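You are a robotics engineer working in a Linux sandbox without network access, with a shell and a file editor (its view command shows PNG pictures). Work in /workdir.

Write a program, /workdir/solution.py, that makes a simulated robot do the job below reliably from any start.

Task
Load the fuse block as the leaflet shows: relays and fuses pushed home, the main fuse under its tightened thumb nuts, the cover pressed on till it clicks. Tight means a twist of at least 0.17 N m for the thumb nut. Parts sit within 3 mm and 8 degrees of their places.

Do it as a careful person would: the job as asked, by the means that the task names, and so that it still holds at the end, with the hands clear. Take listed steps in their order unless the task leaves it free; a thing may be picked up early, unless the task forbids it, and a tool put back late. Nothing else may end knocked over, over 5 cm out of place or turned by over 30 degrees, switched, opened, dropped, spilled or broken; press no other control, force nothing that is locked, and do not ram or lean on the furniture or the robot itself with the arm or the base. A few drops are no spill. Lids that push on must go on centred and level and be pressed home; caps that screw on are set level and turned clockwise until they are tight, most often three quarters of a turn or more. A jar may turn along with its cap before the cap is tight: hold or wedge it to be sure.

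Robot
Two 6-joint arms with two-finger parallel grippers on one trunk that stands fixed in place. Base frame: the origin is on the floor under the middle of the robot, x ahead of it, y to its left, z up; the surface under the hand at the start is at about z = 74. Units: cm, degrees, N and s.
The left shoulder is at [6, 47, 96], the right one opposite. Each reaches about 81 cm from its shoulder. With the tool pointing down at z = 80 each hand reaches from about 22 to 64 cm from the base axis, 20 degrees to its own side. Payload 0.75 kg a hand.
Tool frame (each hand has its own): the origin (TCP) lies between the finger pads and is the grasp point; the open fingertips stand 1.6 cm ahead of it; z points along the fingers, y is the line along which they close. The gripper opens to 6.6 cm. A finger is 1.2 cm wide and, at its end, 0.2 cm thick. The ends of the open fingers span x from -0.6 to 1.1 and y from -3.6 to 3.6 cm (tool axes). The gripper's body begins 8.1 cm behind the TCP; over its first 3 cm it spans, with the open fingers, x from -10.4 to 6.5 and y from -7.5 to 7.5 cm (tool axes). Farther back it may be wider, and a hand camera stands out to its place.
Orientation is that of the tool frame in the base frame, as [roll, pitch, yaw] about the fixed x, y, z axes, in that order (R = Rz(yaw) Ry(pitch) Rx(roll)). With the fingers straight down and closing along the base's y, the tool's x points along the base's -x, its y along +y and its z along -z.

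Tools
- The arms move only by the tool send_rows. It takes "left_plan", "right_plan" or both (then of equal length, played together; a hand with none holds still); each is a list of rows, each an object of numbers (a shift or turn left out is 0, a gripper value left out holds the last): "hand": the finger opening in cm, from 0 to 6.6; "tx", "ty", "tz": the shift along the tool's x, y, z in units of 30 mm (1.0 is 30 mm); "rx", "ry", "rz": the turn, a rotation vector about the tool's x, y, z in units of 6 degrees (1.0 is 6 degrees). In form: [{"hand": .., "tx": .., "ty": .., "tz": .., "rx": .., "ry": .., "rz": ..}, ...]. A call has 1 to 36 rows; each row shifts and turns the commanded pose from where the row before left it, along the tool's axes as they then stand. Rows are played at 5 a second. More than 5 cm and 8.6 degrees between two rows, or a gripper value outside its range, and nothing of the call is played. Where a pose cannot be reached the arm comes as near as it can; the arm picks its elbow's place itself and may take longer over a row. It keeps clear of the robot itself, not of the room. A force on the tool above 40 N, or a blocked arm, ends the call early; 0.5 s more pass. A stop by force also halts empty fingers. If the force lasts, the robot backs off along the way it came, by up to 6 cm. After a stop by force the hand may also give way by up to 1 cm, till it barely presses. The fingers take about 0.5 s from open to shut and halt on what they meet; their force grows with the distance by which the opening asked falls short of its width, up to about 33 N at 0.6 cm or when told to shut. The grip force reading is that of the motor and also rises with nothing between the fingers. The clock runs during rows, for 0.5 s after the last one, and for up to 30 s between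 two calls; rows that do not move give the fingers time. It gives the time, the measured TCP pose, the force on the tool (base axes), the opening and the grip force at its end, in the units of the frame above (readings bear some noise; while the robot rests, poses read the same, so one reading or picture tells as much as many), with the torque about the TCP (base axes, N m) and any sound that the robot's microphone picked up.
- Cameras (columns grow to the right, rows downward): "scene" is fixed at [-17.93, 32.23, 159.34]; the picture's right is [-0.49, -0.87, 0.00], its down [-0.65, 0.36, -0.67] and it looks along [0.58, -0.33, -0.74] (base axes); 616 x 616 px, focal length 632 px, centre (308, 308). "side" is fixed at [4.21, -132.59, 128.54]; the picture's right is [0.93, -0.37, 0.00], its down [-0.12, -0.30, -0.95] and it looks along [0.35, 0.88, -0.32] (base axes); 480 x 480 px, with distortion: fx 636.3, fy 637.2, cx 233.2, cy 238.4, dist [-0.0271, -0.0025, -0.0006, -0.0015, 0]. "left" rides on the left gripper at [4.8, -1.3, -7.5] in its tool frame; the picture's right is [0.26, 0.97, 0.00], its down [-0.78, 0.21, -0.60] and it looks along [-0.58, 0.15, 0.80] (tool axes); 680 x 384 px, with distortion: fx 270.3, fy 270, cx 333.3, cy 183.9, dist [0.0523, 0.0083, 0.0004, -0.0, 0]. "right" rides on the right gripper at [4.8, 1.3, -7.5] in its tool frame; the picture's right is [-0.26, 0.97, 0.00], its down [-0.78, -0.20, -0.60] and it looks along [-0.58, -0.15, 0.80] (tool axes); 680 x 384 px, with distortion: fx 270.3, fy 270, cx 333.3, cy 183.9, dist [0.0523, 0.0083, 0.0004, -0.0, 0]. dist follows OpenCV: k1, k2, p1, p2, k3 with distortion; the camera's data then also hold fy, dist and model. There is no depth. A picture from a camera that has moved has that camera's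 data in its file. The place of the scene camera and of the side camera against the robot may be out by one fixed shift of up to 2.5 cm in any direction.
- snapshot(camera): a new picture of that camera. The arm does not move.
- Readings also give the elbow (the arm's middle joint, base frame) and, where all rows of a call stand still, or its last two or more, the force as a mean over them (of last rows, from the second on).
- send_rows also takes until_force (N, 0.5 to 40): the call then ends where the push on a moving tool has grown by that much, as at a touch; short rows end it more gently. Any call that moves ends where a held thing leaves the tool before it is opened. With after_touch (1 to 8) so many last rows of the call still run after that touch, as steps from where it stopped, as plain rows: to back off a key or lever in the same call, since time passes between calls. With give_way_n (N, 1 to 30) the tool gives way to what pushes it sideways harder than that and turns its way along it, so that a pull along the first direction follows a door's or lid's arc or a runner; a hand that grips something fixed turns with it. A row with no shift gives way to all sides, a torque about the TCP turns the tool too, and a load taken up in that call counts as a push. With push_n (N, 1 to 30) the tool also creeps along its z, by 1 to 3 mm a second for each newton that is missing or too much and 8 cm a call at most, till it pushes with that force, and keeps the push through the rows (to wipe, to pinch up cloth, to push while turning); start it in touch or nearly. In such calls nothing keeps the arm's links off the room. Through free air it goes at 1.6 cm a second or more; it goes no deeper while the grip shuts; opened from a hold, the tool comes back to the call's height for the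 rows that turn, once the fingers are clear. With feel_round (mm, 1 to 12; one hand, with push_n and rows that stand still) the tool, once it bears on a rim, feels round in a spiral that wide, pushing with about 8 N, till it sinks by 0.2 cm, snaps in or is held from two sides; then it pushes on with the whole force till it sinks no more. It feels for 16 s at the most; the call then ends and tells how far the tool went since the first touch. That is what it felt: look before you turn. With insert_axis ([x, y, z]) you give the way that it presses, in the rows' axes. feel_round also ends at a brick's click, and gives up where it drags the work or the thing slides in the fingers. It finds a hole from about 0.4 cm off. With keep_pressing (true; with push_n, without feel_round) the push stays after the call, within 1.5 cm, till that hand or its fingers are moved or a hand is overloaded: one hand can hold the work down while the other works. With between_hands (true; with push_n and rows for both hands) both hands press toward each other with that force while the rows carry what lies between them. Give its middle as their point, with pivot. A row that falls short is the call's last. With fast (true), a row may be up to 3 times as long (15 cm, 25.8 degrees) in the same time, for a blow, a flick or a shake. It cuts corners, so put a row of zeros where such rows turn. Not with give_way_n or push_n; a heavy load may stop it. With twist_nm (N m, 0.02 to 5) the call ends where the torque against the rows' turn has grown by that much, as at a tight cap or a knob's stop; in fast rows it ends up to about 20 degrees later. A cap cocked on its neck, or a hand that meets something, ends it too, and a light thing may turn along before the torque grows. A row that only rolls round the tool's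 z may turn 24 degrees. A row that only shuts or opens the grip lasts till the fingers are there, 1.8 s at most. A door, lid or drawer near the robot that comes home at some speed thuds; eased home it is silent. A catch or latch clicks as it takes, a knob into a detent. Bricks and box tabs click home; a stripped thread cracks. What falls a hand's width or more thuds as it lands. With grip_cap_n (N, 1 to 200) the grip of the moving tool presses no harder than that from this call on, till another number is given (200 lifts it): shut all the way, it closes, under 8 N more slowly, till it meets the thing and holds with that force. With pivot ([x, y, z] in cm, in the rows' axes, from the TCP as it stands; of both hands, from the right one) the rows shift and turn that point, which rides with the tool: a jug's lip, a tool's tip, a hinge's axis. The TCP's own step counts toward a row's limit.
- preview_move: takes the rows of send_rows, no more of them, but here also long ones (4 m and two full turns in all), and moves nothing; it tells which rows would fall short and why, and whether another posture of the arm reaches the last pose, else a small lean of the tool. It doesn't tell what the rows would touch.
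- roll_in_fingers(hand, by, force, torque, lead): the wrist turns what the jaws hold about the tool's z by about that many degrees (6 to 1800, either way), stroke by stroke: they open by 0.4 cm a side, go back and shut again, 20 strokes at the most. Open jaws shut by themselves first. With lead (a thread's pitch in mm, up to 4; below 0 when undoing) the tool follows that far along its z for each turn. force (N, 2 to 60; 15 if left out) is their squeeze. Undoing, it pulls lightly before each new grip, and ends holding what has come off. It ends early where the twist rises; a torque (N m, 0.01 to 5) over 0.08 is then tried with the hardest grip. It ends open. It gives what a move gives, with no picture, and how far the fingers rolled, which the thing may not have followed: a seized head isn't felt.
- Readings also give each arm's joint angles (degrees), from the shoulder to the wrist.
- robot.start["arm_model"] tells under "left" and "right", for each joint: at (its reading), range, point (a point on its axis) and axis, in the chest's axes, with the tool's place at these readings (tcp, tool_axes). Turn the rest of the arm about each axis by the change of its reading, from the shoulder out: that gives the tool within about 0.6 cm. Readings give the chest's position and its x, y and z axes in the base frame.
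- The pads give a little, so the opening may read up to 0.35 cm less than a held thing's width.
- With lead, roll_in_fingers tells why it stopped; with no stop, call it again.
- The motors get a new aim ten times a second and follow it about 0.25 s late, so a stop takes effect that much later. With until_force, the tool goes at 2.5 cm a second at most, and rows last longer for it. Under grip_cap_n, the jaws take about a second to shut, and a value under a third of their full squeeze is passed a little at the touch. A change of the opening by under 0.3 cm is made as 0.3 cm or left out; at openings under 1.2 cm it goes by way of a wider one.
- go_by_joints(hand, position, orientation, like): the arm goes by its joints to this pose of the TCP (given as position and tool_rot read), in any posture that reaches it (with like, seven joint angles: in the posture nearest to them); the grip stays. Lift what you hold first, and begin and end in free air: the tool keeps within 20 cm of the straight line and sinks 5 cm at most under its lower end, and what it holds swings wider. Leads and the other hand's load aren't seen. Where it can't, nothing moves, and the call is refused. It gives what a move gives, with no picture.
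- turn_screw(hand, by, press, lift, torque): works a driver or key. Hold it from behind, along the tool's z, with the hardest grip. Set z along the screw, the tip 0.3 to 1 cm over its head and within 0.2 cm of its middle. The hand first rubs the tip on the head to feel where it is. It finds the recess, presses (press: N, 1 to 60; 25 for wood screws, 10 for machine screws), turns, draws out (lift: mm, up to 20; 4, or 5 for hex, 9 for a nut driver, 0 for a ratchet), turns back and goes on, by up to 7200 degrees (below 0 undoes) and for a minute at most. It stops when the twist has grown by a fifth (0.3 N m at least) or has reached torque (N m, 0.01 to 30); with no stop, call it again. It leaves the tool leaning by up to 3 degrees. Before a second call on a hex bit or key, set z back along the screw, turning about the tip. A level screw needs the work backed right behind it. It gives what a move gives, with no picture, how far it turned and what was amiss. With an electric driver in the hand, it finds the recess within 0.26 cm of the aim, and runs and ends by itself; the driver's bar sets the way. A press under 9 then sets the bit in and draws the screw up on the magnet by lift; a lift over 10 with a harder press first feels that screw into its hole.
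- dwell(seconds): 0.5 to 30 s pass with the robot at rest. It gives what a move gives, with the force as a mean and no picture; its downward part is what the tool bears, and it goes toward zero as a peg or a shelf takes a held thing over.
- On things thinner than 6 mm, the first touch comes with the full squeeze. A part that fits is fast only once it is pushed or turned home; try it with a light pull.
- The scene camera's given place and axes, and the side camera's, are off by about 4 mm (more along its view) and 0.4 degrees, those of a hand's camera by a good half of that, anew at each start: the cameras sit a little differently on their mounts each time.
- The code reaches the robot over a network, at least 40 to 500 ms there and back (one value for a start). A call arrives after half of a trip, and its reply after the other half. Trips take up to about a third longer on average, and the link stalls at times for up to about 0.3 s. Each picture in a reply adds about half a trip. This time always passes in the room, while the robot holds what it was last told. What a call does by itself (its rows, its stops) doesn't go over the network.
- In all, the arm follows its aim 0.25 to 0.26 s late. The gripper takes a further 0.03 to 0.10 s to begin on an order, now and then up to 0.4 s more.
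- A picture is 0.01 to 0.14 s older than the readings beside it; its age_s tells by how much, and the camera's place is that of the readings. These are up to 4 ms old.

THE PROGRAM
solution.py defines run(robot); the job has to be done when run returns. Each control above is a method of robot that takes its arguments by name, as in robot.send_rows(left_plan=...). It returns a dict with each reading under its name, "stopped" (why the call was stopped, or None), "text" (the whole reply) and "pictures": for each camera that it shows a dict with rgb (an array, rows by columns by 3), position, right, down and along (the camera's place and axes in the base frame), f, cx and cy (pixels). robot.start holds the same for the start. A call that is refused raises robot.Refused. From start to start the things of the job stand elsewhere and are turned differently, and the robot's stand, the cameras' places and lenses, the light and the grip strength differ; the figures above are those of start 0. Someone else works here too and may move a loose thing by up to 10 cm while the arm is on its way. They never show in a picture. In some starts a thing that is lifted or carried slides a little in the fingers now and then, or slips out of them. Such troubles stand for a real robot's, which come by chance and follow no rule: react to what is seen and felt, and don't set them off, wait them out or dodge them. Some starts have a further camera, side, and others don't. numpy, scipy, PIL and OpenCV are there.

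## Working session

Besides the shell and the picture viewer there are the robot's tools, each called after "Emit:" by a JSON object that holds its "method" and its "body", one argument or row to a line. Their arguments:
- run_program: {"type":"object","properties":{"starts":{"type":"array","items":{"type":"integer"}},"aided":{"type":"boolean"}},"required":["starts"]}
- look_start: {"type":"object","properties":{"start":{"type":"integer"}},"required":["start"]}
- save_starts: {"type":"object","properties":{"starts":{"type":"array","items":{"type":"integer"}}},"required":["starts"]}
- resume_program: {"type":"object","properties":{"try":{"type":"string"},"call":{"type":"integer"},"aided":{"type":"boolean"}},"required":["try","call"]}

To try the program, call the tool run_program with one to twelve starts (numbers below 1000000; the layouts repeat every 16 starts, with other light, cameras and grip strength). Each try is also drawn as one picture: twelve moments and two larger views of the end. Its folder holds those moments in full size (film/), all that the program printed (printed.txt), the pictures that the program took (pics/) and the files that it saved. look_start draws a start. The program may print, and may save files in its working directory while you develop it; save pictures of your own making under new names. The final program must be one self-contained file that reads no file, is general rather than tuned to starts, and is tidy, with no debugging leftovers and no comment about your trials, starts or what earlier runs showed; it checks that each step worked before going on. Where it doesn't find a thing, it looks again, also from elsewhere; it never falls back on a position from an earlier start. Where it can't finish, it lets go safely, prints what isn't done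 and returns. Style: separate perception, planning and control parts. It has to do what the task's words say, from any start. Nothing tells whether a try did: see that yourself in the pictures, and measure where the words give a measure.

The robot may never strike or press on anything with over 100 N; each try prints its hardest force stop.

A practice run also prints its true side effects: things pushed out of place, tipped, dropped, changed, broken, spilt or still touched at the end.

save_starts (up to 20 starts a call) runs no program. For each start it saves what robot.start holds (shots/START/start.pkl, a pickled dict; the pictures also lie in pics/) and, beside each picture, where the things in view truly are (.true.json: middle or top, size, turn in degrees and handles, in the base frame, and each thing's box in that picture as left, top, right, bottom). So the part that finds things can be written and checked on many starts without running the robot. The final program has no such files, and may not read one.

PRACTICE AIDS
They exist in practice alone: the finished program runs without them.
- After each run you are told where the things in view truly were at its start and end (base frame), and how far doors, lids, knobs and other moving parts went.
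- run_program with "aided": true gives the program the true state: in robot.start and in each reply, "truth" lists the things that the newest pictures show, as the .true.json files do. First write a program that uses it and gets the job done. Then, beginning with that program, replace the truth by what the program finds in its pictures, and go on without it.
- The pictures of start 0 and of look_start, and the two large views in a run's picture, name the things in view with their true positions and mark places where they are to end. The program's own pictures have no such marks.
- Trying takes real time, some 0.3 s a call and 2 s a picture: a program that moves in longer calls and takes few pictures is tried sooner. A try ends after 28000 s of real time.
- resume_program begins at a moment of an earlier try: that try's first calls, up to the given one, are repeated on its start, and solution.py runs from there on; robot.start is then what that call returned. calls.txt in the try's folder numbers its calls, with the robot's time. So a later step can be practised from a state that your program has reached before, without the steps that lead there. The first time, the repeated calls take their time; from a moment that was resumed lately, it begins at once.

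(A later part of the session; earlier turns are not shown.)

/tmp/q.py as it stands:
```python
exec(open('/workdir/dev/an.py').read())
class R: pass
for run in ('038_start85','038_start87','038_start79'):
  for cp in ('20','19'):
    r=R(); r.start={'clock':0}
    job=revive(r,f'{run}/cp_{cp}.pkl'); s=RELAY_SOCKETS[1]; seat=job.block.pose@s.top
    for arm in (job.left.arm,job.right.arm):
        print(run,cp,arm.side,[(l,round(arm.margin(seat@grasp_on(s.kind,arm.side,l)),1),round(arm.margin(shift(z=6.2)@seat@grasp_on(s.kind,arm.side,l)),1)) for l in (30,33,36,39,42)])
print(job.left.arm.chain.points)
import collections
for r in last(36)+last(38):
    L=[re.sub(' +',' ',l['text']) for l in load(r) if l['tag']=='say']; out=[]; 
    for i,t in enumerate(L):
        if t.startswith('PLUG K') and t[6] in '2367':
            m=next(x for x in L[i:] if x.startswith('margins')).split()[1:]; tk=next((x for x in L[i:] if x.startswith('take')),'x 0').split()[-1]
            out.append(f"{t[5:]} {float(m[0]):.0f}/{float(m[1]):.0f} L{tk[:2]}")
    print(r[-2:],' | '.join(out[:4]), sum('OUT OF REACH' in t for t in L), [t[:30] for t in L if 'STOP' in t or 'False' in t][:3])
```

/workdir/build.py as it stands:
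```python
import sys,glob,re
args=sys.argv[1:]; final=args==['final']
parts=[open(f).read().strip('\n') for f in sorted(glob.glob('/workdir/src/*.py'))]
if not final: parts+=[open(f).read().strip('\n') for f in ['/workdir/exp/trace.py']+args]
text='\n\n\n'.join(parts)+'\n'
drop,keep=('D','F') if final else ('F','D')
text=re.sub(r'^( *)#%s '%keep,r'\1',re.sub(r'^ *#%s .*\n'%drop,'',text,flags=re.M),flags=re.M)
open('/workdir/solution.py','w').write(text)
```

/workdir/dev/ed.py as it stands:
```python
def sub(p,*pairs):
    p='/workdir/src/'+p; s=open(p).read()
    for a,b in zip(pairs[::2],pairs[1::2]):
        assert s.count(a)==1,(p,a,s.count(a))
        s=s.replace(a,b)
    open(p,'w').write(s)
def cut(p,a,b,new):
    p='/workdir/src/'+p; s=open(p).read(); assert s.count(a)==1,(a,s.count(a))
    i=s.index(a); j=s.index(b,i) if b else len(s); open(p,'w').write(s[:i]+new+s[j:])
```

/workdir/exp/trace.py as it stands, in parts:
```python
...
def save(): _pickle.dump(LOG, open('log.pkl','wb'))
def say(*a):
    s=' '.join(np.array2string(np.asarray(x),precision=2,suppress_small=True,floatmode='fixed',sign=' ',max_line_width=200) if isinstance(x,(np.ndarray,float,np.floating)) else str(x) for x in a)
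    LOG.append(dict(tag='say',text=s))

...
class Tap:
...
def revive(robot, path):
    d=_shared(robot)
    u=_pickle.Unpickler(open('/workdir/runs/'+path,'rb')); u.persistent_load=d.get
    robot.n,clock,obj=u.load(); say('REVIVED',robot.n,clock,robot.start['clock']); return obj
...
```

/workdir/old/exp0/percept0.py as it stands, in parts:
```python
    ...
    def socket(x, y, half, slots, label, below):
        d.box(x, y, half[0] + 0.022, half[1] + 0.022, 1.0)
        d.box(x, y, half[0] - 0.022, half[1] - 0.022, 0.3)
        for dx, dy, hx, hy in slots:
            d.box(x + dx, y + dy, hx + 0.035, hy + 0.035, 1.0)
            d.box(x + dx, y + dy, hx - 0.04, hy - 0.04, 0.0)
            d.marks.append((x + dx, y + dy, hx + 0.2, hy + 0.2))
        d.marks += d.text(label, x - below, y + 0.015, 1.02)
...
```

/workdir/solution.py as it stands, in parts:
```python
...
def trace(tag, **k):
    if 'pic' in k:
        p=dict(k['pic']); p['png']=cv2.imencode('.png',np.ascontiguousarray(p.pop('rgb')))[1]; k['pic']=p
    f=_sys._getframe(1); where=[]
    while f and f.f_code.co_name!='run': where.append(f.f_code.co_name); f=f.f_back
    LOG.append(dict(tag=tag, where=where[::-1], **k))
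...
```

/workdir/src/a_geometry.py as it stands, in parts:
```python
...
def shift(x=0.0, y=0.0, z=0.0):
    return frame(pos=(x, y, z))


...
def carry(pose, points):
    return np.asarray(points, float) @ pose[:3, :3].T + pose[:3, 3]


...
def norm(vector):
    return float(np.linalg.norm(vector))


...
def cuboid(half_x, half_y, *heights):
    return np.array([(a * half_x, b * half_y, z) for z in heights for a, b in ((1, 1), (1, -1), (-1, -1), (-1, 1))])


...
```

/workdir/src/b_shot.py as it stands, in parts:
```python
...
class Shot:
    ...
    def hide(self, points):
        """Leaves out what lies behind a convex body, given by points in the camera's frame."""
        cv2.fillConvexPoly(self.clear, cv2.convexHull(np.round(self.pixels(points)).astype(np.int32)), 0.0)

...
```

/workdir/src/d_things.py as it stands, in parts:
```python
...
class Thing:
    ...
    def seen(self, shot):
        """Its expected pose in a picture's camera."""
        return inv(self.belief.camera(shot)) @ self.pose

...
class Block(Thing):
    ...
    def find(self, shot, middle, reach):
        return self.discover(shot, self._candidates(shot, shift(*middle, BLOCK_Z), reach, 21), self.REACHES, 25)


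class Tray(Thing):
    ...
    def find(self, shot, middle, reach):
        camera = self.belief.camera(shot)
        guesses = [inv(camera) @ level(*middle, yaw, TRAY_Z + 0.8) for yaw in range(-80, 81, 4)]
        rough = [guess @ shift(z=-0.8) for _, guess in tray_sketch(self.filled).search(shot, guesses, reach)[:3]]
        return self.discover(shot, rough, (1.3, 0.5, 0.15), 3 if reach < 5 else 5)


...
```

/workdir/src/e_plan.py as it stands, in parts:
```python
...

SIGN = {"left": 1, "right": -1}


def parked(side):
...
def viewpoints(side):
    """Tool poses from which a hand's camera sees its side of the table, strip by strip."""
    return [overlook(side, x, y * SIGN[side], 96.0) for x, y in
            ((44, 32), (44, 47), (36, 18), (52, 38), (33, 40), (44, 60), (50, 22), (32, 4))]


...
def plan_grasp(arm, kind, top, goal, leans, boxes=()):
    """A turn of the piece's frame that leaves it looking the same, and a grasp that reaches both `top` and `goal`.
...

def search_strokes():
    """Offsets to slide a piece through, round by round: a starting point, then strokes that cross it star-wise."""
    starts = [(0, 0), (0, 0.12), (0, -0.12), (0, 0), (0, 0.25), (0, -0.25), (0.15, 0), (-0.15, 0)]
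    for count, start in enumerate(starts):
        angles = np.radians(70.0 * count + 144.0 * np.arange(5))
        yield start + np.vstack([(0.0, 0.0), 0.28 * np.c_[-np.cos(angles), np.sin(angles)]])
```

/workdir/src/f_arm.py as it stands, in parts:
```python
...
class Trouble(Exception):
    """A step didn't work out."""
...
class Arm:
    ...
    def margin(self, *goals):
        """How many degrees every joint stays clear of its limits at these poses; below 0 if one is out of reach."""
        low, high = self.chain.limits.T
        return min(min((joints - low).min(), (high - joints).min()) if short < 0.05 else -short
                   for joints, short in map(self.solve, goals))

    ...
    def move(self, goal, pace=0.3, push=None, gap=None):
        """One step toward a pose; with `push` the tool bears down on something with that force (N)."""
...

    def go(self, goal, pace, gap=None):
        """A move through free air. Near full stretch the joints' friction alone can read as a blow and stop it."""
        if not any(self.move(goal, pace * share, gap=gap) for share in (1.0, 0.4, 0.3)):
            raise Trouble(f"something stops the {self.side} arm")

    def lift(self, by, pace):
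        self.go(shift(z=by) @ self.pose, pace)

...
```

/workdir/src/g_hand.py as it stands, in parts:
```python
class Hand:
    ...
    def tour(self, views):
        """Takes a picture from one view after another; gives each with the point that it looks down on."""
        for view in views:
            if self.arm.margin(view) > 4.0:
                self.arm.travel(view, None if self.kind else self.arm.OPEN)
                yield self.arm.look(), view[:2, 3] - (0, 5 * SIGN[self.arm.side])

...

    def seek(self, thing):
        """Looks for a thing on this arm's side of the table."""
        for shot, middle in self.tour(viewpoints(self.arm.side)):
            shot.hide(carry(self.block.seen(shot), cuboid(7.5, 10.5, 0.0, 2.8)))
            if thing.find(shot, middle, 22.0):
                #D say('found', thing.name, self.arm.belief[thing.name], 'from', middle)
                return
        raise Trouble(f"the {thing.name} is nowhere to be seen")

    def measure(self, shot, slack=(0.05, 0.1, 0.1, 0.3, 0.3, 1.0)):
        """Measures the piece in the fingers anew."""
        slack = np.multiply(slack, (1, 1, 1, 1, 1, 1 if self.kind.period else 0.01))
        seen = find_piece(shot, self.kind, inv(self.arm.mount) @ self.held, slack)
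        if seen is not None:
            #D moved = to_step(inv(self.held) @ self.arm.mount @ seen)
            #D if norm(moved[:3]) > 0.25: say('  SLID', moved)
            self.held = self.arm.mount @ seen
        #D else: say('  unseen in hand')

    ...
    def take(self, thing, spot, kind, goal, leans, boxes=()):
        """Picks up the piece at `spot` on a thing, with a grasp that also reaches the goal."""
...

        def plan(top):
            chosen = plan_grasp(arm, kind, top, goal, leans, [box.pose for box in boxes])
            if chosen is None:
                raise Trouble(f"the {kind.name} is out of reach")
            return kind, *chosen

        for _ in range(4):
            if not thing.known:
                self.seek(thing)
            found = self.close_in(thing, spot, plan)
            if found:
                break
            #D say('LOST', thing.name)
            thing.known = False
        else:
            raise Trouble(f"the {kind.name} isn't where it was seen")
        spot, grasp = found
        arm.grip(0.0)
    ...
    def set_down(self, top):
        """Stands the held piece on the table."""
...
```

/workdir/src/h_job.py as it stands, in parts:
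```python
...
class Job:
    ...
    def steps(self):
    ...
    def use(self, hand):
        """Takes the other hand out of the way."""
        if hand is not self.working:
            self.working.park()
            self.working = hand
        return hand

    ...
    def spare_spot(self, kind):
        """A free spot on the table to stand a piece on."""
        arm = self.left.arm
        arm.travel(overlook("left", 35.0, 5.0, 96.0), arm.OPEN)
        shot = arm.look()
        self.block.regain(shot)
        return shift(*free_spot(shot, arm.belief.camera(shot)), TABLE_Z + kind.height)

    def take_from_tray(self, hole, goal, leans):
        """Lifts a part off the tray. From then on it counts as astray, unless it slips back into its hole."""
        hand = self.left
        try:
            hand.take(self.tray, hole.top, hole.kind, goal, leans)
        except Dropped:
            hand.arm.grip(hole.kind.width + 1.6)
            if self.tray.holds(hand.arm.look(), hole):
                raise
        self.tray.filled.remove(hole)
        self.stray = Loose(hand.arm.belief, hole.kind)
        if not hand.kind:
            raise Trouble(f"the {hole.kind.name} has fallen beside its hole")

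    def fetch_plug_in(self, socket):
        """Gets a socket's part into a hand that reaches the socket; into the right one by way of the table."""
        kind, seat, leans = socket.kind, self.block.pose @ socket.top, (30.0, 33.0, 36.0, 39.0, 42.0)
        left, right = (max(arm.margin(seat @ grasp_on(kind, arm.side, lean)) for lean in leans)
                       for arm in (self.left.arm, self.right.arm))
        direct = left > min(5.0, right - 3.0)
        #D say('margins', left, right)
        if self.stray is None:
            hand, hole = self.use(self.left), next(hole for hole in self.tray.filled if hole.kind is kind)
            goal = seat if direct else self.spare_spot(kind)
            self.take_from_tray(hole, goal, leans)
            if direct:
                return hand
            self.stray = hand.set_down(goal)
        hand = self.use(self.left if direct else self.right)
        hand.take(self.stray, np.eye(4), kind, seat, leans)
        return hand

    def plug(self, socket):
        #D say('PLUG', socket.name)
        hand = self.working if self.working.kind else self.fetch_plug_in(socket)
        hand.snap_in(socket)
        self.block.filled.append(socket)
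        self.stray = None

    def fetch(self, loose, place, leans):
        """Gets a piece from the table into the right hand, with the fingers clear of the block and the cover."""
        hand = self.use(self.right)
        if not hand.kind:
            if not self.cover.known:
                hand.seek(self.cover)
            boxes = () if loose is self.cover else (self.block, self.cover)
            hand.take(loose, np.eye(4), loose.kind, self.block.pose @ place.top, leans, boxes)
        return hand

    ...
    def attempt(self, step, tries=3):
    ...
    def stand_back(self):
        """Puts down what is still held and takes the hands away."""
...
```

```bash
cd /workdir && cat >> dev/an.py <<'E'
def thaw(path):
    class R: start={'clock':0}
    import types; m=types.ModuleType('<run_path>'); m.__dict__.update(globals()); sys.modules['<run_path>']=m
    me=sys.modules['__main__']; job=revive(R(),path); sys.modules['__main__']=me; return job
E
sed -i "s/r=R(); r.start={'clock':0}/pass/; s/job=revive(r,f'{run}\/cp_{cp}.pkl')/job=thaw(f'{run}\/cp_{cp}.pkl')/" /tmp/q.py; python3 /tmp/q.py | sed 's/np.float64//g'
```

```text
038_start85 20 left [(30, (3.1), (5.2)), (33, (5.3), (8.9)), (36, (6.8), (11.1)), (39, (7.8), (12.7)), (42, (8.5), (13.8))]
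038_start85 20 right [(30, (0.6), -0.6), (33, (3.6), (6.7)), (36, (5.5), (9.6)), (39, (6.8), (11.5)), (42, (7.7), (12.9))]
038_start85 19 left [(30, (2.4), (3.9)), (33, (4.7), (8.2)), (36, (6.2), (10.5)), (39, (7.3), (12.1)), (42, (8.0), (13.3))]
038_start85 19 right [(30, (0.4), -0.7), (33, (3.4), (6.5)), (36, (5.4), (9.4)), (39, (6.7), (11.4)), (42, (7.6), (12.8))]
038_start87 20 left [(30, (5.0), (8.1)), (33, (6.6), (10.6)), (36, (7.7), (12.2)), (39, (8.5), (13.4)), (42, (9.0), (14.3))]
038_start87 20 right [(30, -3.5, -4.3), (33, (0.9), (2.4)), (36, (3.4), (7.1)), (39, (5.1), (9.6)), (42, (6.2), (11.2))]
038_start87 19 left [(30, (6.2), (9.7)), (33, (7.7), (11.8)), (36, (8.7), (13.3)), (39, (9.4), (14.4)), (42, (9.8), (15.2))]
038_start87 19 right [(30, -3.5, -4.3), (33, (0.9), (2.5)), (36, (3.4), (7.1)), (39, (5.1), (9.6)), (42, (6.2), (11.2))]
038_start79 20 left [(30, -1.1, -1.0), (33, (2.1), (4.7)), (36, (4.0), (7.8)), (39, (5.3), (9.8)), (42, (6.1), (11.1))]
038_start79 20 right [(30, -0.2, -1.0), (33, (2.7), (5.8)), (36, (4.6), (8.6)), (39, (5.8), (10.5)), (42, (6.7), (11.8))]
038_start79 19 left [(30, (1.8), (3.0)), (33, (4.0), (7.4)), (36, (5.6), (9.7)), (39, (6.6), (11.3)), (42, (7.3), (12.5))]
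038_start79 19 right [(30, -0.1, -0.9), (33, (2.8), (5.9)), (36, (4.6), (8.7)), (39, (5.9), (10.6)), (42, (6.7), (11.9))]
[[   6.00   46.98   91.20]
 [   6.00   46.98   96.00]
 [  16.41   40.96  124.12]
 [  33.54   31.04  121.25]
 [  42.11   26.08  119.82]
 [  41.94   26.15  109.34]]
64 K2 7/7 L42 | K3 -7/14 L30 | K6 14/18 L30 | K7 8/22 L39 0 [' STOP stopped in row 7 (left h', ' STOP stopped in row 3 (left h', ' STOP stopped in row 5 (left h']
65 K2 8/9 L39 | K3 -5/15 L30 | K6 14/20 L30 | K7 8/23 L39 0 []
66 K2 9/9 L36 | K3 -3/15 L30 | K6 15/20 L30 | K7 9/23 L36 0 []
67 K2 9/8 L39 | K3 -5/14 L30 | K6 15/19 L30 | K7 9/23 L36 0 []
68 K2 7/7 L39 | K3 -3/13 L30 | K6 14/18 L30 | K7 8/22 L39 0 []
69 K2 9/8 L30 | K3 -4/14 L30 | K6 15/19 L30 | K7 9/23 L36 0 []
70 K2 8/10 L39 | K3 -2/16 L30 | K6 14/20 L30 | K7 8/24 L39 0 []
71 K2 9/6 L39 | K3 -2/13 L30 | K6 15/18 L30 | K7 9/22 L33 0 []
72 K2 8/8 L39 | K3 -3/15 L30 | K6 14/19 L30 | K7 8/23 L39 0 [' STOP stopped in row 6 (left h', ' STOP stopped in row 5 (left h', ' STOP stopped in row 6 (left h']
73 K2 10/8 L33 | K3 0/14 L30 | K6 16/19 L30 | K7 11/23 L30 1 []
74 K2 8/7 L39 | K3 -4/14 L30 | K6 14/19 L30 | K7 8/23 L39 0 []
75 K2 6/6 L42 | K3 -7/13 L30 | K6 13/18 L30 | K7 7/21 L42 0 [' STOP stopped in row 4 (left h', ' snapped False']
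76 K2 9/9 L42 | K3 -4/16 L30 | K6 15/20 L30 | K7 9/24 L36 0 [' STOP stopped in row 3 (left h', ' snapped False']
77 K2 8/8 L36 | K3 -4/15 L30 | K6 15/19 L30 | K7 9/23 L36 0 []
78 K2 7/7 L39 | K3 -2/14 L30 | K6 14/19 L30 | K7 8/22 L39 0 []
79 K2 6/7 L42 | K3 -7/14 L30 | K6 13/18 L30 | K7 7/22 L39 0 [' STOP stopped in row 4 (left h', ' snapped False', ' STOP stopped in row 6 (left h']
80 K2 7/7 L42 | K3 -5/14 L30 | K6 14/19 L30 | K7 8/22 L39 0 [' STOP stopped in row 3 (left h', ' snapped False']
81 K2 8/9 L39 | K3 -5/15 L30 | K6 14/20 L30 | K7 8/23 L39 0 []
82 K2 9/9 L39 | K3 -3/15 L30 | K6 15/20 L30 | K7 9/24 L36 0 []
83 K2 9/7 L39 | K3 -3/14 L30 | K6 15/19 L30 | K7 9/22 L36 0 []
84 K2 7/6 L39 | K3 -4/13 L30 | K6 14/18 L30 | K7 8/22 L39 0 []
85 K2 8/8 L30 | K3 -5/14 L0 | K3 -5/14 L0 | K3 -5/14 L0 0 []
86 K2 8/10 L39 | K3 -6/16 L30 | K6 14/20 L30 | K7 8/24 L39 0 []
87 K2 9/6 L39 | K3 -1/13 L30 | K6 15/18 L30 | K7 9/22 L33 0 []
```

```bash
cd /workdir && cp -r src old/v11 && cat > /tmp/e.py <<'E'
exec(open('/workdir/dev/ed.py').read())
cut('f_arm.py','    def go(self, goal, pace, gap=None):','    def lift(self','''    def within_reach(self, goal):
        """A pose in free air, drawn toward the shoulder if the arm is too short for it."""
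        inward = self.chain.points[0, :2] - goal[:2, 3]
        nearer = (shift(*inward / norm(inward) * back) @ goal for back in np.arange(0.0, 3.1, 0.25))
        return next((pose for pose in nearer if self.margin(pose) > 1.0), goal)

    def go(self, goal, pace, gap=None):
        """A move through free air. Near full stretch the joints' friction alone can read as a blow and stop it."""
        goal = self.within_reach(goal)
        if not any(self.move(goal, pace * share, gap=gap) for share in (1.0, 0.4, 0.3)):
            raise Trouble(f"something stops the {self.side} arm")

''')
sub('e_plan.py','''SIGN = {"left": 1, "right": -1}
''','''SIGN = {"left": 1, "right": -1}
PLUG_LEANS = (30.0, 33.0, 36.0, 39.0, 42.0)  # the more the tool leans toward its arm, the farther it reaches
''','''def search_strokes():''','''def room_at(arm, socket, top, seat):
    """The margin of an arm's joints at a socket's seat, with a grasp that it can take on a part at `top`."""
    chosen = plan_grasp(arm, socket.kind, top, seat, PLUG_LEANS)
    return -np.inf if chosen is None else arm.margin(seat @ chosen[1])


def search_strokes():''')
sub('e_plan.py','def room_at(arm, socket, top, seat):','def room_at(arm, kind, top, seat):','plan_grasp(arm, socket.kind, top','plan_grasp(arm, kind, top',"at a socket's seat, with a grasp that it can take on a part at `top`","at a plug-in part's seat, with a grasp that it can take on it at `top`")
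sub('h_job.py','def take_from_tray(self, hole, goal, leans):','def take_from_tray(self, hole, goal):','hole.kind, goal, leans)','hole.kind, goal, PLUG_LEANS)')
cut('h_job.py','    def fetch_plug_in(self, socket):','    def plug(self','''    def fetch_plug_in(self, socket):
        """Gets a socket's part into a hand; by way of the table if the grasp in the tray doesn't reach the socket."""
        kind, seat = socket.kind, self.block.pose @ socket.top
        if self.stray is None:
            hand, hole = self.use(self.left), next(hole for hole in self.tray.filled if hole.kind is kind)
            direct = room_at(hand.arm, kind, hand.locate(self.tray) @ hole.top, seat) > 4.5
            #D say('direct', direct, room_at(hand.arm, kind, self.tray.pose @ hole.top, seat))
            goal = seat if direct else self.spare_spot(kind)
            self.take_from_tray(hole, goal)
            if direct:
                return hand
            self.stray = hand.set_down(goal)
        top = self.working.locate(self.stray)
        hand = self.use(max(self.left, self.right, key=lambda each: room_at(each.arm, kind, top, seat)))
        #D say('rooms', [room_at(each.arm, kind, top, seat) for each in (self.left, self.right)])
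        hand.take(self.stray, np.eye(4), kind, seat, PLUG_LEANS)
        return hand

''')
sub('h_job.py','''            if not self.cover.known:
                hand.seek(self.cover)
''','''            hand.locate(self.cover)
''')
cut('g_hand.py','    def seek(self, thing):','    def measure(','''    def locate(self, thing):
        """A thing's pose; if that isn't known, the hand looks for it on its side of the table."""
        if thing.known:
            return thing.pose
        for shot, middle in self.tour(viewpoints(self.arm.side)):
            shot.hide(carry(self.block.seen(shot), cuboid(7.5, 10.5, 0.0, 2.8)))
            if thing.find(shot, middle, 22.0):
                #D say('found', thing.name, self.arm.belief[thing.name], 'from', middle)
                return thing.pose
        raise Trouble(f"the {thing.name} is nowhere to be seen")

''')
sub('g_hand.py','''            if not thing.known:
                self.seek(thing)
            found''','''            self.locate(thing)
            found''')
E
python3 /tmp/e.py; grep -n "seek" src/*.py; python3 dev/says.py 038_start85 CHECK; cat > exp/d3.py <<'E'
CP, FIRST, LAST = '038_start85/cp_20.pkl', -20, -18
def run(robot):
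    robot = Tap(robot)
    job = revive(robot, CP)
    try:
        for name, step in job.steps()[FIRST:LAST]:
            job.attempt(step); say('CHECKPOINT', name)
        job.stand_back()
    finally: save()
E
python3 build.py exp/d3.py
```

```text
CHECKPOINT 21 15 30.70
CHECKPOINT 20 52 80.00
CHECKPOINT 19 91 130.10
```

Emit:
{"method": "resume_program", "body": {
  "try": "038_start85",
  "call": 52
}}

```text
start 85: the program ran to its end; ended at 233 s after 106 calls; force stops 0; side effects: none; picture: runs/039_start85/film.png
truly, at the start (base frame, cm): main fuse middle [33.1, -10.9, 74.7], turned -63.0 degrees; large relay middle [60.5, 35.6, 76.5], turned 82.0 degrees; large relay middle [61.3, 41.0, 76.5], turned 82.0 degrees; large relay middle [59.7, 30.1, 76.5], turned 82.0 degrees; small relay middle [58.9, 24.7, 76.5], turned 82.0 degrees; small relay middle [52.4, 20.1, 76.5], turned 82.0 degrees; small relay middle [53.2, 25.5, 76.5], turned 82.0 degrees; small relay middle [58.1, 19.2, 76.5], turned 82.0 degrees; maxi fuse middle [49.2, 31.6, 76.2], turned 82.0 degrees; maxi fuse middle [54.8, 36.4, 76.2], turned 82.0 degrees; maxi fuse middle [50.8, 42.5, 76.2], turned 82.0 degrees; maxi fuse middle [47.7, 20.8, 76.2], turned 82.0 degrees; maxi fuse middle [50.0, 37.1, 76.2], turned 82.0 degrees; maxi fuse middle [55.6, 41.8, 76.2], turned 82.0 degrees; maxi fuse middle [48.4, 26.2, 76.2], turned 82.0 degrees; maxi fuse middle [54.0, 30.9, 76.2], turned 82.0 degrees
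truly, at the end (base frame, cm): main fuse middle [33.1, -10.9, 74.7], turned -63.0 degrees; large relay middle [53.3, 4.5, 79.2], turned 90.0 degrees; large relay middle [53.3, -0.1, 79.2], turned 90.0 degrees; large relay middle [53.3, -4.7, 79.2], turned 90.0 degrees; small relay middle [58.9, 24.7, 76.5], turned 82.0 degrees; small relay middle [52.4, 20.1, 76.5], turned 82.0 degrees; small relay middle [53.2, 25.5, 76.5], turned 82.0 degrees; small relay middle [58.1, 19.2, 76.5], turned 82.0 degrees; maxi fuse middle [49.2, 31.6, 76.2], turned 82.0 degrees; maxi fuse middle [54.8, 36.4, 76.2], turned 82.0 degrees; maxi fuse middle [50.8, 42.5, 76.2], turned 82.0 degrees; maxi fuse middle [47.7, 20.8, 76.2], turned 82.0 degrees; maxi fuse middle [50.0, 37.1, 76.2], turned 82.0 degrees; maxi fuse middle [55.6, 41.8, 76.2], turned 82.0 degrees; maxi fuse middle [48.4, 26.2, 76.2], turned 82.0 degrees; maxi fuse middle [54.0, 30.9, 76.2], turned 82.0 degrees
```

```bash
cd /workdir && python3 build.py final && wc -l solution.py && python3 - <<'E'
import ast,re
s=open('/workdir/solution.py').read()
ast.parse(s)
print(max(len(l) for l in s.splitlines()))
for k in ['say(','trace(','#D','#F','pickle','open(','truth','imwrite']:
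    print(k,[i+1 for i,l in enumerate(s.splitlines()) if k in l][:10])
E
python3 -m pyflakes solution.py 2>&1 | head
```

```text
1564 solution.py
120
say( []
trace( []
#D []
#F []
pickle []
open( []
truth []
imwrite []
python3.13: No module named pyflakes
```

```bash
cd /workdir && sed -n 1,520p solution.py
```

```text
"""Loads the fuse block: relays, fuses, the main fuse under its thumb nuts, then the cover."""

from dataclasses import dataclass
from functools import partial

import cv2
import numpy as np
from scipy.spatial.transform import Rotation

# ======================================================================================
# Geometry: poses are 4 x 4 matrices, lengths are in cm, angles in degrees
# ======================================================================================


def frame(rot=None, pos=None):
    pose = np.eye(4)
    if rot is not None:
        pose[:3, :3] = rot
    if pos is not None:
        pose[:3, 3] = pos
    return pose


def shift(x=0.0, y=0.0, z=0.0):
    return frame(pos=(x, y, z))


def turn(axis, degrees):
    return frame(Rotation.from_euler(axis, degrees, degrees=True).as_matrix())


def level(x, y, yaw, z):
    return shift(x, y, z) @ turn("z", yaw)


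def down(yaw=0.0, lean=0.0):
    """The tool pointing down, turned by `yaw` and leaning about the line along which it closes."""
    return turn("z", yaw) @ turn("y", lean) @ frame(np.diag([-1.0, 1.0, -1.0]))


def inv(pose):
    rot = pose[:3, :3].T
    return frame(rot, -rot @ pose[:3, 3])


def carry(pose, points):
    return np.asarray(points, float) @ pose[:3, :3].T + pose[:3, 3]


def from_step(step):
    """The pose made of a shift and a rotation vector."""
    return frame(Rotation.from_rotvec(step[3:], degrees=True).as_matrix(), step[:3])


def to_step(pose):
    return np.r_[pose[:3, 3], Rotation.from_matrix(pose[:3, :3]).as_rotvec(degrees=True)]


def nudged(pose, step):
    """The pose shifted, and turned about its own origin, along the room's axes."""
    return frame(from_step(step)[:3, :3] @ pose[:3, :3], pose[:3, 3] + step[:3])


def between(start, end):
    """The step that nudges `start` to `end`."""
    return to_step(frame(end[:3, :3] @ start[:3, :3].T, end[:3, 3] - start[:3, 3]))


def heading(pose):
    return np.degrees(np.arctan2(pose[1, 0] - pose[0, 1], pose[0, 0] + pose[1, 1]))


def wrap(angle, period=360.0):
    return (angle + period / 2) % period - period / 2


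def norm(vector):
    return float(np.linalg.norm(vector))


def ring(radius, *heights):
    angles = np.linspace(0, 2 * np.pi, 24, endpoint=False)
    return np.array([(radius * np.cos(a), radius * np.sin(a), z) for z in heights for a in angles])


def cuboid(half_x, half_y, *heights):
    return np.array([(a * half_x, b * half_y, z) for z in heights for a, b in ((1, 1), (1, -1), (-1, -1), (-1, 1))])


def along(corners, count):
    """Evenly spaced points round a closed line, and the same points moved on a little."""
    closed = np.vstack([corners, corners[0]])
    run = np.r_[0.0, np.linalg.norm(np.diff(closed, axis=0), axis=1).cumsum()]
    at = (np.arange(count) + [[0.5], [0.51]]) / count * run[-1]
    return np.stack([np.interp(at, run, column) for column in closed.T], -1)


def lattice(*counts):
    """Whole-numbered points from -count to count along each axis."""
    return np.stack(np.meshgrid(*[np.arange(-c, c + 1) for c in counts]), -1).reshape(-1, len(counts))


def robust_fit(misses, count):
    """Fits `count` unknowns, each expected within 0 +- 1, so that pairs of scaled misses vanish.

    Gives the solution, its covariance and the size of each pair that is left.
    """
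    x, weights = np.zeros(count), 1.0
    for tolerance in (30.0, 15.0, 8.0, 4.0, 2.5, 2.5, 2.5):
        now = misses(x)
        slope = np.stack([(misses(x + d) - now) / 1e-4 for d in np.eye(count) * 1e-4], -1)
        now, slope = (now.T * weights).T.ravel(), (slope.T * weights).T.reshape(-1, count)
        spread = np.linalg.inv(slope.T @ slope + np.eye(count))
        x = x - spread @ (slope.T @ now + x)
        left = np.linalg.norm(misses(x), axis=1)
        weights = 1 / (1 + (left / tolerance) ** 2)
    return x, spread, left


# ======================================================================================
# Perception: pictures, and the faces that are looked for in them
# ======================================================================================

# Mixes of red, green and blue that bring out one colour.
RED, PURPLE, PALE, BRIGHT = np.array([(1, -1, 0), (0, -1, 1), (1, -2, 1), (0.5, 0, 0.5)], np.float32)


class Shot:
    """A picture from a hand's camera, which sits at `mount` on a tool whose pose reads `read`."""

    def __init__(self, picture, side, read, mount):
        self.rgb = np.array(picture["rgb"], np.float32)
        self.grey = cv2.cvtColor(self.rgb, cv2.COLOR_RGB2GRAY)
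        self.focal = np.array([picture["f"], picture.get("fy", picture["f"])], float)
        self.centre = np.array([picture["cx"], picture["cy"]], float)
        self.dist = np.array(picture.get("dist", np.zeros(5)), float)
        self.side, self.read, self.mount = side, read, mount
        self.clear = np.pad(np.ones(np.subtract(self.grey.shape, 4), np.float32), 2)

    def hide(self, points):
        """Leaves out what lies behind a convex body, given by points in the camera's frame."""
        cv2.fillConvexPoly(self.clear, cv2.convexHull(np.round(self.pixels(points)).astype(np.int32)), 0.0)

    def pixels(self, points):
        """Where points given in the camera's frame appear."""
        depth = np.maximum(points[..., 2], 1e-3)
        x, y = np.clip(points[..., 0] / depth, -3, 3), np.clip(points[..., 1] / depth, -3, 3)
        k1, k2, p1, p2, k3 = self.dist
        r2 = x * x + y * y
        gain = 1 + r2 * (k1 + r2 * (k2 + r2 * k3))
        u = x * gain + 2 * p1 * x * y + p2 * (r2 + 2 * x * x)
        v = y * gain + p1 * (r2 + 2 * y * y) + 2 * p2 * x * y
        return np.stack([u, v], -1) * self.focal + self.centre

    def shows(self, pixels):
        return sample(self.clear, pixels) > 0.5

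    def frames(self, points):
        """Whether points given in the camera's frame all lie within the picture's edges."""
        pixels = self.pixels(points)
        return pixels.min() > 1 and (pixels < self.grey.shape[::-1]).all()

    def grain(self, points):
        """The length that a pixel covers at points given in the camera's frame."""
        return np.linalg.norm(points, axis=-1) / self.focal[0]

    def from_above(self, image, seen, middle, res):
        """The face whose pose in the camera is `seen`, as if seen from above, and where it is in view."""
        x, y = np.meshgrid(*[(m - np.arange(2 * m + 1)) * res for m in middle], indexing="ij")
        where = self.pixels(carry(seen, np.stack([x, y, np.zeros_like(x)], -1)))
        return sample(image, where), self.shows(where)

    def normals(self, line):
        """The pixels of a line's points (see `along`) and the directions to its left in the picture."""
        here, ahead = self.pixels(line)
        across = (ahead - here)[..., ::-1] * (1, -1)
        return here, across / (np.linalg.norm(across, axis=-1, keepdims=True) + 1e-9)


def sample(image, pixels):
    where = np.array(pixels, np.float32, ndmin=3)
    values = cv2.remap(image, where[..., 0], where[..., 1], cv2.INTER_LINEAR, borderMode=cv2.BORDER_REPLICATE)
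    return values.reshape(np.shape(pixels)[:-1] + image.shape[2:])


def blurred(image, sigma):
    return cv2.GaussianBlur(image, (0, 0), sigma)


def tints(rgb):
    """Two hues and a little of the brightness; light and colour cast merely shift them."""
    red, green, blue = np.moveaxis(np.log(rgb + 25.0), -1, 0)
    return np.dstack([red - green, blue - green, 0.1 * (red + green + blue)]).astype(np.float32)


def strokes(grey, res):
    """Fine print at an even contrast."""
    fine = blurred(grey, 0.08 / res) - blurred(grey, 0.3 / res)
    return fine / np.sqrt(blurred(fine * fine, 0.6 / res) + (0.3 * fine.std()) ** 2 + 1e-9)


def greenness(rgb):
    return np.clip(rgb @ PALE / -2, 0, 40)


def peak(scores):
    """The highest score and its place, between cells."""
    _, best, _, (col, row) = cv2.minMaxLoc(scores)
    if not (0 < row < scores.shape[0] - 1 and 0 < col < scores.shape[1] - 1):
        return -1.0, np.array([row, col], float)
    near = scores[row - 1:row + 2, col - 1:col + 2].astype(float)
    slope = np.array([near[2, 1] - near[0, 1], near[1, 2] - near[1, 0]]) / 2
    cross = (near[2, 2] - near[2, 0] - near[0, 2] + near[0, 0]) / 4
    bend = np.array([[near[2, 1] + near[0, 1] - 2 * best, cross], [cross, near[1, 2] + near[1, 0] - 2 * best]])
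    return best, np.array([row, col]) + np.clip(-np.linalg.pinv(bend) @ slope, -1, 1)


# Centre lines of the printed letters, in hundredths of the type size.
STROKES = {
    "0": "28,64 16,61 11,48 11,20 17,8 28,4 38,8 44,20 44,48 39,61 28,64",
    "1": "11,54 30,62 30,5 / 11,5 46,5",
    "2": "11,55 18,62 29,65 41,61 44,48 39,38 18,20 9,7 46,6",
    "3": "11,55 18,62 28,65 40,61 45,52 36,37 25,35 38,33 46,20 41,7 29,4 16,7 10,14",
    "4": "40,5 40,62 33,62 6,20 49,19",
    "5": "43,63 13,63 12,36 31,40 42,36 47,21 41,9 30,4 17,7 11,13",
    "6": "43,59 33,65 20,62 12,50 10,30 16,10 29,4 42,8 46,22 42,36 29,38 15,33",
    "7": "9,63 45,62 31,37 23,20 20,6",
    "A": "11,5 32,63 40,63 61,5 / 20,23 52,23",
    "D": "14,6 14,63 36,63 53,56 61,35 54,14 38,6 14,6",
    "I": "14,6 14,63",
    "K": "14,5 14,63 / 58,64 14,22 / 33,37 61,4",
    "M": "13,6 13,63 20,63 41,6 63,63 70,63 70,6",
    "N": "13,6 13,63 18,63 54,6 59,6 59,63",
    "P": "14,6 14,63 40,63 52,58 56,47 52,35 40,30 14,30",
    "U": "13,63 13,25 19,10 36,5 53,10 59,25 59,63",
    "V": "10,63 31,6 36,6 57,63",
}
ADVANCE = {" ": 27.8, "I": 27.8, "M": 83.3, "P": 66.7, "V": 66.7, **dict.fromkeys("ADKNU", 72.2)}


class Drawing:
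    """A level face as seen from above, x up and y to the left; `marks` are its telling patches."""

    FINE = 4

    def __init__(self, half, res, ground):
        self.res = res
        self.middle = np.round(np.array(half) / res).astype(int)
        self.canvas = np.full((*((2 * self.middle + 1) * self.FINE), np.size(ground)), ground, np.float32)
        self.marks = []
        self._blurred = {}

    def __len__(self):
        return len(self.marks)

    def _corners(self, points):
        cells = (self.middle - np.array(points)[:, :2] / self.res + 0.5) * self.FINE - 0.5
        return np.round(cells[:, ::-1] * 16).astype(np.int32)

    def blot(self, points, shade):
        cv2.fillConvexPoly(self.canvas, cv2.convexHull(self._corners(points)), shade, cv2.LINE_8, 4)

    def box(self, x, y, half_x, half_y, shade):
        trim = 0.5 * self.res / self.FINE
        self.blot(cuboid(half_x - trim, half_y - trim, 0) + (x, y, 0), shade)

    def text(self, words, x, y, size, shade=1.0):
        """Writes words centred on (x, y); gives each letter's middle and half size."""
        widths = [ADVANCE.get(c, 55.6) - 5.5 * (words[i:i + 2] == " A") for i, c in enumerate(words)]
        unit, letters = size / 100, []
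        left = y + sum(widths) * unit / 2
        thick = max(1, round(13.0 * unit / self.res * self.FINE))
        for letter, width in zip(words, widths):
            if letter != " ":
                for stroke in STROKES[letter].split("/"):
                    line = np.array([p.split(",") for p in stroke.split()], float)
                    points = np.c_[x + (line[:, 1] - 34.4) * unit, left - line[:, 0] * unit]
                    cv2.polylines(self.canvas, [self._corners(points)], False, shade, thick, cv2.LINE_8, 4)
                letters.append((x, left - width * unit / 2, 0.41 * size, max(width, 50) * unit / 2 + 0.04))
            left -= width * unit
        return letters

    def picture(self, blur=0.0):
        key = round(max(blur / self.res, 0.5) * 2) / 2
        if key not in self._blurred:
            small = cv2.resize(self.canvas, None, fx=1 / self.FINE, fy=1 / self.FINE, interpolation=cv2.INTER_AREA)
            self._blurred[key] = blurred(small, key)
        return self._blurred[key]

    def search(self, shot, guesses, reach):
        """Where the whole drawing fits best within `reach` of each guess: (score, pose in the camera), best first."""
        res, pad, found = self.res, int(reach / self.res) + 1, []
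        coloured = self.canvas.shape[2] == 3
        image, prepare = (shot.rgb, tints) if coloured else (shot.grey, lambda grey: strokes(grey, res))
        image = blurred(image, max(0.5, 0.4 * res / shot.grain(guesses[0][:3, 3])))
        pattern = prepare(self.picture())
        for guess in guesses:
            view, valid = shot.from_above(image, guess, self.middle + pad, res)
            if valid.any():
                view = prepare(view)
                view[~valid] = np.median(view[valid], axis=0)
                view[::2] += 0.06  # a ripple, so that faint likenesses score low
                score, place = peak(cv2.matchTemplate(view, pattern, cv2.TM_CCOEFF_NORMED))
                found.append((score, guess @ shift(*(pad - place) * res)))
        return sorted(found, key=lambda entry: -entry[0])

    def clues(self, shot, seen, reach):
        """Finds the marks within `reach` of where `seen` puts them: (point, pixel, weight matrix) each."""
        res, pad, found = self.res, int(np.ceil(reach / self.res)) + 1, []
        for x, y, half_x, half_y in self.marks:
            cell, size = np.round(np.array([(x, y), (half_x, half_y)]) / res).astype(int)
            point = np.r_[cell * res, 0.0]
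            centre, (r0, c0), (r1, c1) = carry(seen, point), self.middle - cell - size, self.middle - cell + size + 1
            if centre[2] < 1.0 or not shot.shows(shot.pixels(centre)):
                continue
            window, _ = shot.from_above(shot.grey, seen @ shift(*point), size + pad, res)
            pattern = self.picture(0.9 * shot.grain(centre))[r0:r1, c0:c1]
            score, place = peak(cv2.matchTemplate(window, pattern, cv2.TM_CCOEFF_NORMED))
            at = seen @ shift(*point) @ shift(*(pad - place) * res)
            if score > (0.6 if reach > 0.2 else 0.68) and shot.frames(carry(at, cuboid(half_x, half_y, 0.0))):
                found.append((point, shot.pixels(at[:3, 3]), np.eye(2)))
        return found


class Outline:
    """The outline of a convex body that shows more of a mix of colours than what is round it."""

    COUNT, MARGIN, LEAST = 24, 1.5, 3.0

    def __init__(self, mix, corners):
        self.mix, self.corners = mix, corners

    def __len__(self):
        return 24

    @staticmethod
    def response(profiles):
        return profiles[:, :-4] - profiles[:, 4:]

    def clues(self, shot, seen, reach):
        """Finds the outline within `reach` of where `seen` puts it: (point, pixel, weight matrix) each."""
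        far, found = self.MARGIN + reach / shot.grain(seen[:3, 3]), []
        steps = np.arange(-far, far, 0.25)
        hull = cv2.convexHull(shot.pixels(carry(seen, self.corners)).astype(np.float32), returnPoints=False)
        line = along(self.corners[hull.ravel()], self.COUNT)
        here, out = shot.normals(carry(seen, line))
        profiles = sample(blurred(shot.rgb @ self.mix, 0.8), here[:, None] + steps[:, None] * out[:, None])
        for point, pixel, way, response in zip(line[0], here, out, self.response(profiles)):
            best = response.argmax()
            pixel = pixel + steps[best + 2] * way
            if 0 < best < len(response) - 1 and response[best] > self.LEAST and shot.shows(pixel):
                found.append((point, pixel, 0.4 * np.outer(way, way)))
        return found


class Hoop(Outline):
    """A thin strip round a convex outline, of which only a part is in view."""

    COUNT, MARGIN, LEAST = 120, 5.0, 15.0

    @staticmethod
    def response(profiles):
        wide = np.pad(profiles, ((0, 0), (20, 20)), "edge")
        middle, before, after = cv2.GaussianBlur(wide, (0, 1), 5.0)[:, 22:-22], wide[:, 2:-42], wide[:, 42:-2]
        return np.where(middle > np.maximum(before, after), 2 * middle - before - after, 0.0)


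class Group:
    """Several faces that are looked for together."""

    def __init__(self, *faces):
        self.faces = faces

    def __len__(self):
        return sum(map(len, self.faces))

    def clues(self, shot, seen, reach):
        return [clue for face in self.faces for clue in face.clues(shot, seen, reach)]


class Reversible:
    """A face that lies across a piece, either way round."""

    def __init__(self, face):
        self.face = face

    def __len__(self):
        return len(self.face)

    def clues(self, shot, seen, reach):
        return max(([(carry(pose, point), *rest) for point, *rest in self.face.clues(shot, seen @ pose, reach)]
                    for pose in (turn("z", 90), turn("z", -90))), key=len)


def gather(shot, seen, faces, reach):
    """Looks for (pose, face, play) entries of a thing at `seen`; gives the scaled misses as a function of its pose."""
    found = [(carry(pose, point), pixel, weight, play) for pose, face, play in faces
             for point, pixel, weight in face.clues(shot, seen @ pose, reach)]
    if not found:
        return None
    points, pixels, weights, play = map(np.array, zip(*found))
    weights /= np.hypot(0.3, (play + 0.1 * reach) / shot.grain(carry(seen, points)))[:, None, None]
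    return lambda pose: np.einsum("nij,nj->ni", weights, shot.pixels(carry(pose, points)) - pixels)


def find_piece(shot, kind, start, slack):
    """The pose in the camera of a piece near `start`, free to shift and turn by about `slack`; None if not there."""
    seen = start
    for face, reach in kind.close_up:
        misses = gather(shot, seen, [(np.eye(4), face, 0.0)], reach)
        if misses is None:
            return None
        step, _, left = robust_fit(lambda x: misses(start @ from_step(x * slack)), 6)
        seen = start @ from_step(step * slack)
    return seen if (left < 2.5).sum() >= 0.4 * len(face) else None


# The corners of the finger on the tool's +y side, from its pad: at the tip and farther back.
FINGER = np.array([(0.795, 0.38, 1.6), (0.795, 0.0, 1.6), (-0.135, 0.0, 1.6),
                   (1.345, 1.43, -1.0), (1.345, 0.26, -1.0), (-1.065, 0.26, -1.0),
                   (2.2, 4.0, -5.0), (2.2, 0.66, -5.0), (-2.5, 0.66, -5.0)])


def fingers(gap):
    return [(FINGER + (0, gap / 2, 0)) * (1, side, 1) for side in (1, -1)]


def find_mount(shot, gap):
    """How well the fingertips stand out against the table, and where that puts the camera on its hand."""
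    one, other = fingers(gap)
    lines = [pair for a, b in ((3, 0), (1, 2), (2, 5)) for pair in ((one[a], one[b]), (other[b], other[a]))]
    parts = np.linspace(0.1, 0.9, 12)[:, None] + [[[0.0]], [[0.01]]]
    outline, offset = np.hstack([a + (b - a) * parts for a, b in lines]), np.zeros(3)
    for step, width in ((0.12, 3.0), (0.04, 1.0), (0.012, 1.0)):
        trials, image = offset + lattice(6, 6, 6) * step, blurred(greenness(shot.rgb), width)
        here, left = shot.normals(carry(inv(shot.mount), outline[:, None] - trials[:, None]))
        rises = sample(image, here - width * left) - sample(image, here + width * left)
        best = rises.mean(1).argmax()
        offset = trials[best]
    return rises[best].reshape(len(lines), -1).mean(1).min(), shift(*offset) @ shot.mount


# ======================================================================================
# Perception: what the pieces look like and where the leaflet puts them
# ======================================================================================

TABLE_Z, TRAY_Z, BLOCK_Z = 74.0, 75.78, 78.5
TABLE_GREEN = (95, 150, 115)


@dataclass(frozen=True)
class Shape:
    """A plug-in part's housing, with its hole in the tray and its outline and slots on the block."""

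    half: tuple
    body: float
    blades: float
    type_size: float
    hole: tuple
    outline: tuple
    slots: tuple


LARGE = Shape((1.4, 1.4), 2.5, 1.1, 0.64, (1.22, 0.95), (1.5, 1.5),
              ((0.81, 0, 0.138, 0.412), (0, 0.84, 0.412, 0.138), (0, -0.84, 0.412, 0.138), (-0.83, 0, 0.412, 0.138)))
SMALL = Shape((0.78, 1.15), 2.6, 1.1, 0.46, (0.53, 1.07), (0.868, 1.25),
              ((0, 0.7, 0.412, 0.138), (0, 0, 0.412, 0.138),
               (0.45, -0.745, 0.138, 0.345), (-0.45, -0.745, 0.138, 0.345)))
BLADE = Shape((0.45, 1.46), 2.2, 1.25, 0.868, (0.13, 1.3), (0.54, 1.555),
              ((0, 0.82, 0.138, 0.5), (0, -0.82, 0.138, 0.5)))


@dataclass(frozen=True, eq=False)
class Kind:
    """A sort of piece. Its frame lies in the middle of its top, with x across the grip."""

    name: str
    width: float     # across the grip
    depth: float     # how far the fingers reach down its sides
    height: float    # as it stands on the table
    period: float    # the turn after which it is the same; 0 if it is round
    passes: tuple    # (face, reach) to look for on the table, from rough to fine
    close_up: tuple  # the same for the piece in the fingers or on the block
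    blots: tuple     # (corners, colour) as seen from afar
    shape: Shape = None


def lettering(lines, size, ink, middle=(0.01, 0.0)):
    """The passes that find a label which is upright from -x: as a whole, then letter by letter."""
    label, letters = (Drawing((1.5, 1.5), res, 0.8 - 0.5 * ink) for res in (0.03, 0.02))
    for row, words in enumerate(lines):
        x, y = np.add(middle, (0.696 * ((len(lines) - 1) / 2 - row), 0.04 * size - 0.005 * (len(lines) - 1)))
        label.text(words, x, y, size, ink)
        letters.marks += letters.text(words, x, y, size, ink)
    reach = np.abs(letters.marks)
    label.marks = [(0.0, 0.0, *(reach[:, :2] + reach[:, 2:]).max(0) + (0.0, 0.08))]
    return (label, 0.6), (letters, 0.12), (letters, 0.05)


def plug_in(name, shape, colour, lines, ink):
    """A relay or a blade fuse."""
    passes = lettering(lines, shape.type_size, ink)
    return Kind(name, 2 * shape.half[0], shape.body - 0.9, shape.body + shape.blades, 360, passes, passes,
                ((cuboid(*shape.half, 0), colour),), shape)


def closing_in(*faces):
    return tuple((Group(*faces), reach) for reach in (0.5, 0.25, 0.12, 0.06))


def main_fuse():
    tabs, body = cuboid(0.95, 3.555, -1.26), cuboid(0.96, 1.21, -0.12)
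    eyes = [ring(0.44, -1.26) + (0, y, 0) for y in (2.55, -2.55)]
    passes = closing_in(Outline(PALE, tabs), Outline(PURPLE, body), *[Outline(-PALE, eye) for eye in eyes])
    label = Reversible(lettering(("125A",), 0.66, 1.0, (0.08, -0.05))[-1][0])
    close_up = closing_in(Outline(PURPLE, body))[:2] + closing_in(label)[2:]
    blots = ((tabs, (200, 200, 200)), (body, (135, 70, 185)), *[(eye, TABLE_GREEN) for eye in eyes])
    return Kind("main fuse", 1.9, 1.15, 1.4, 180, passes, close_up, blots)
```

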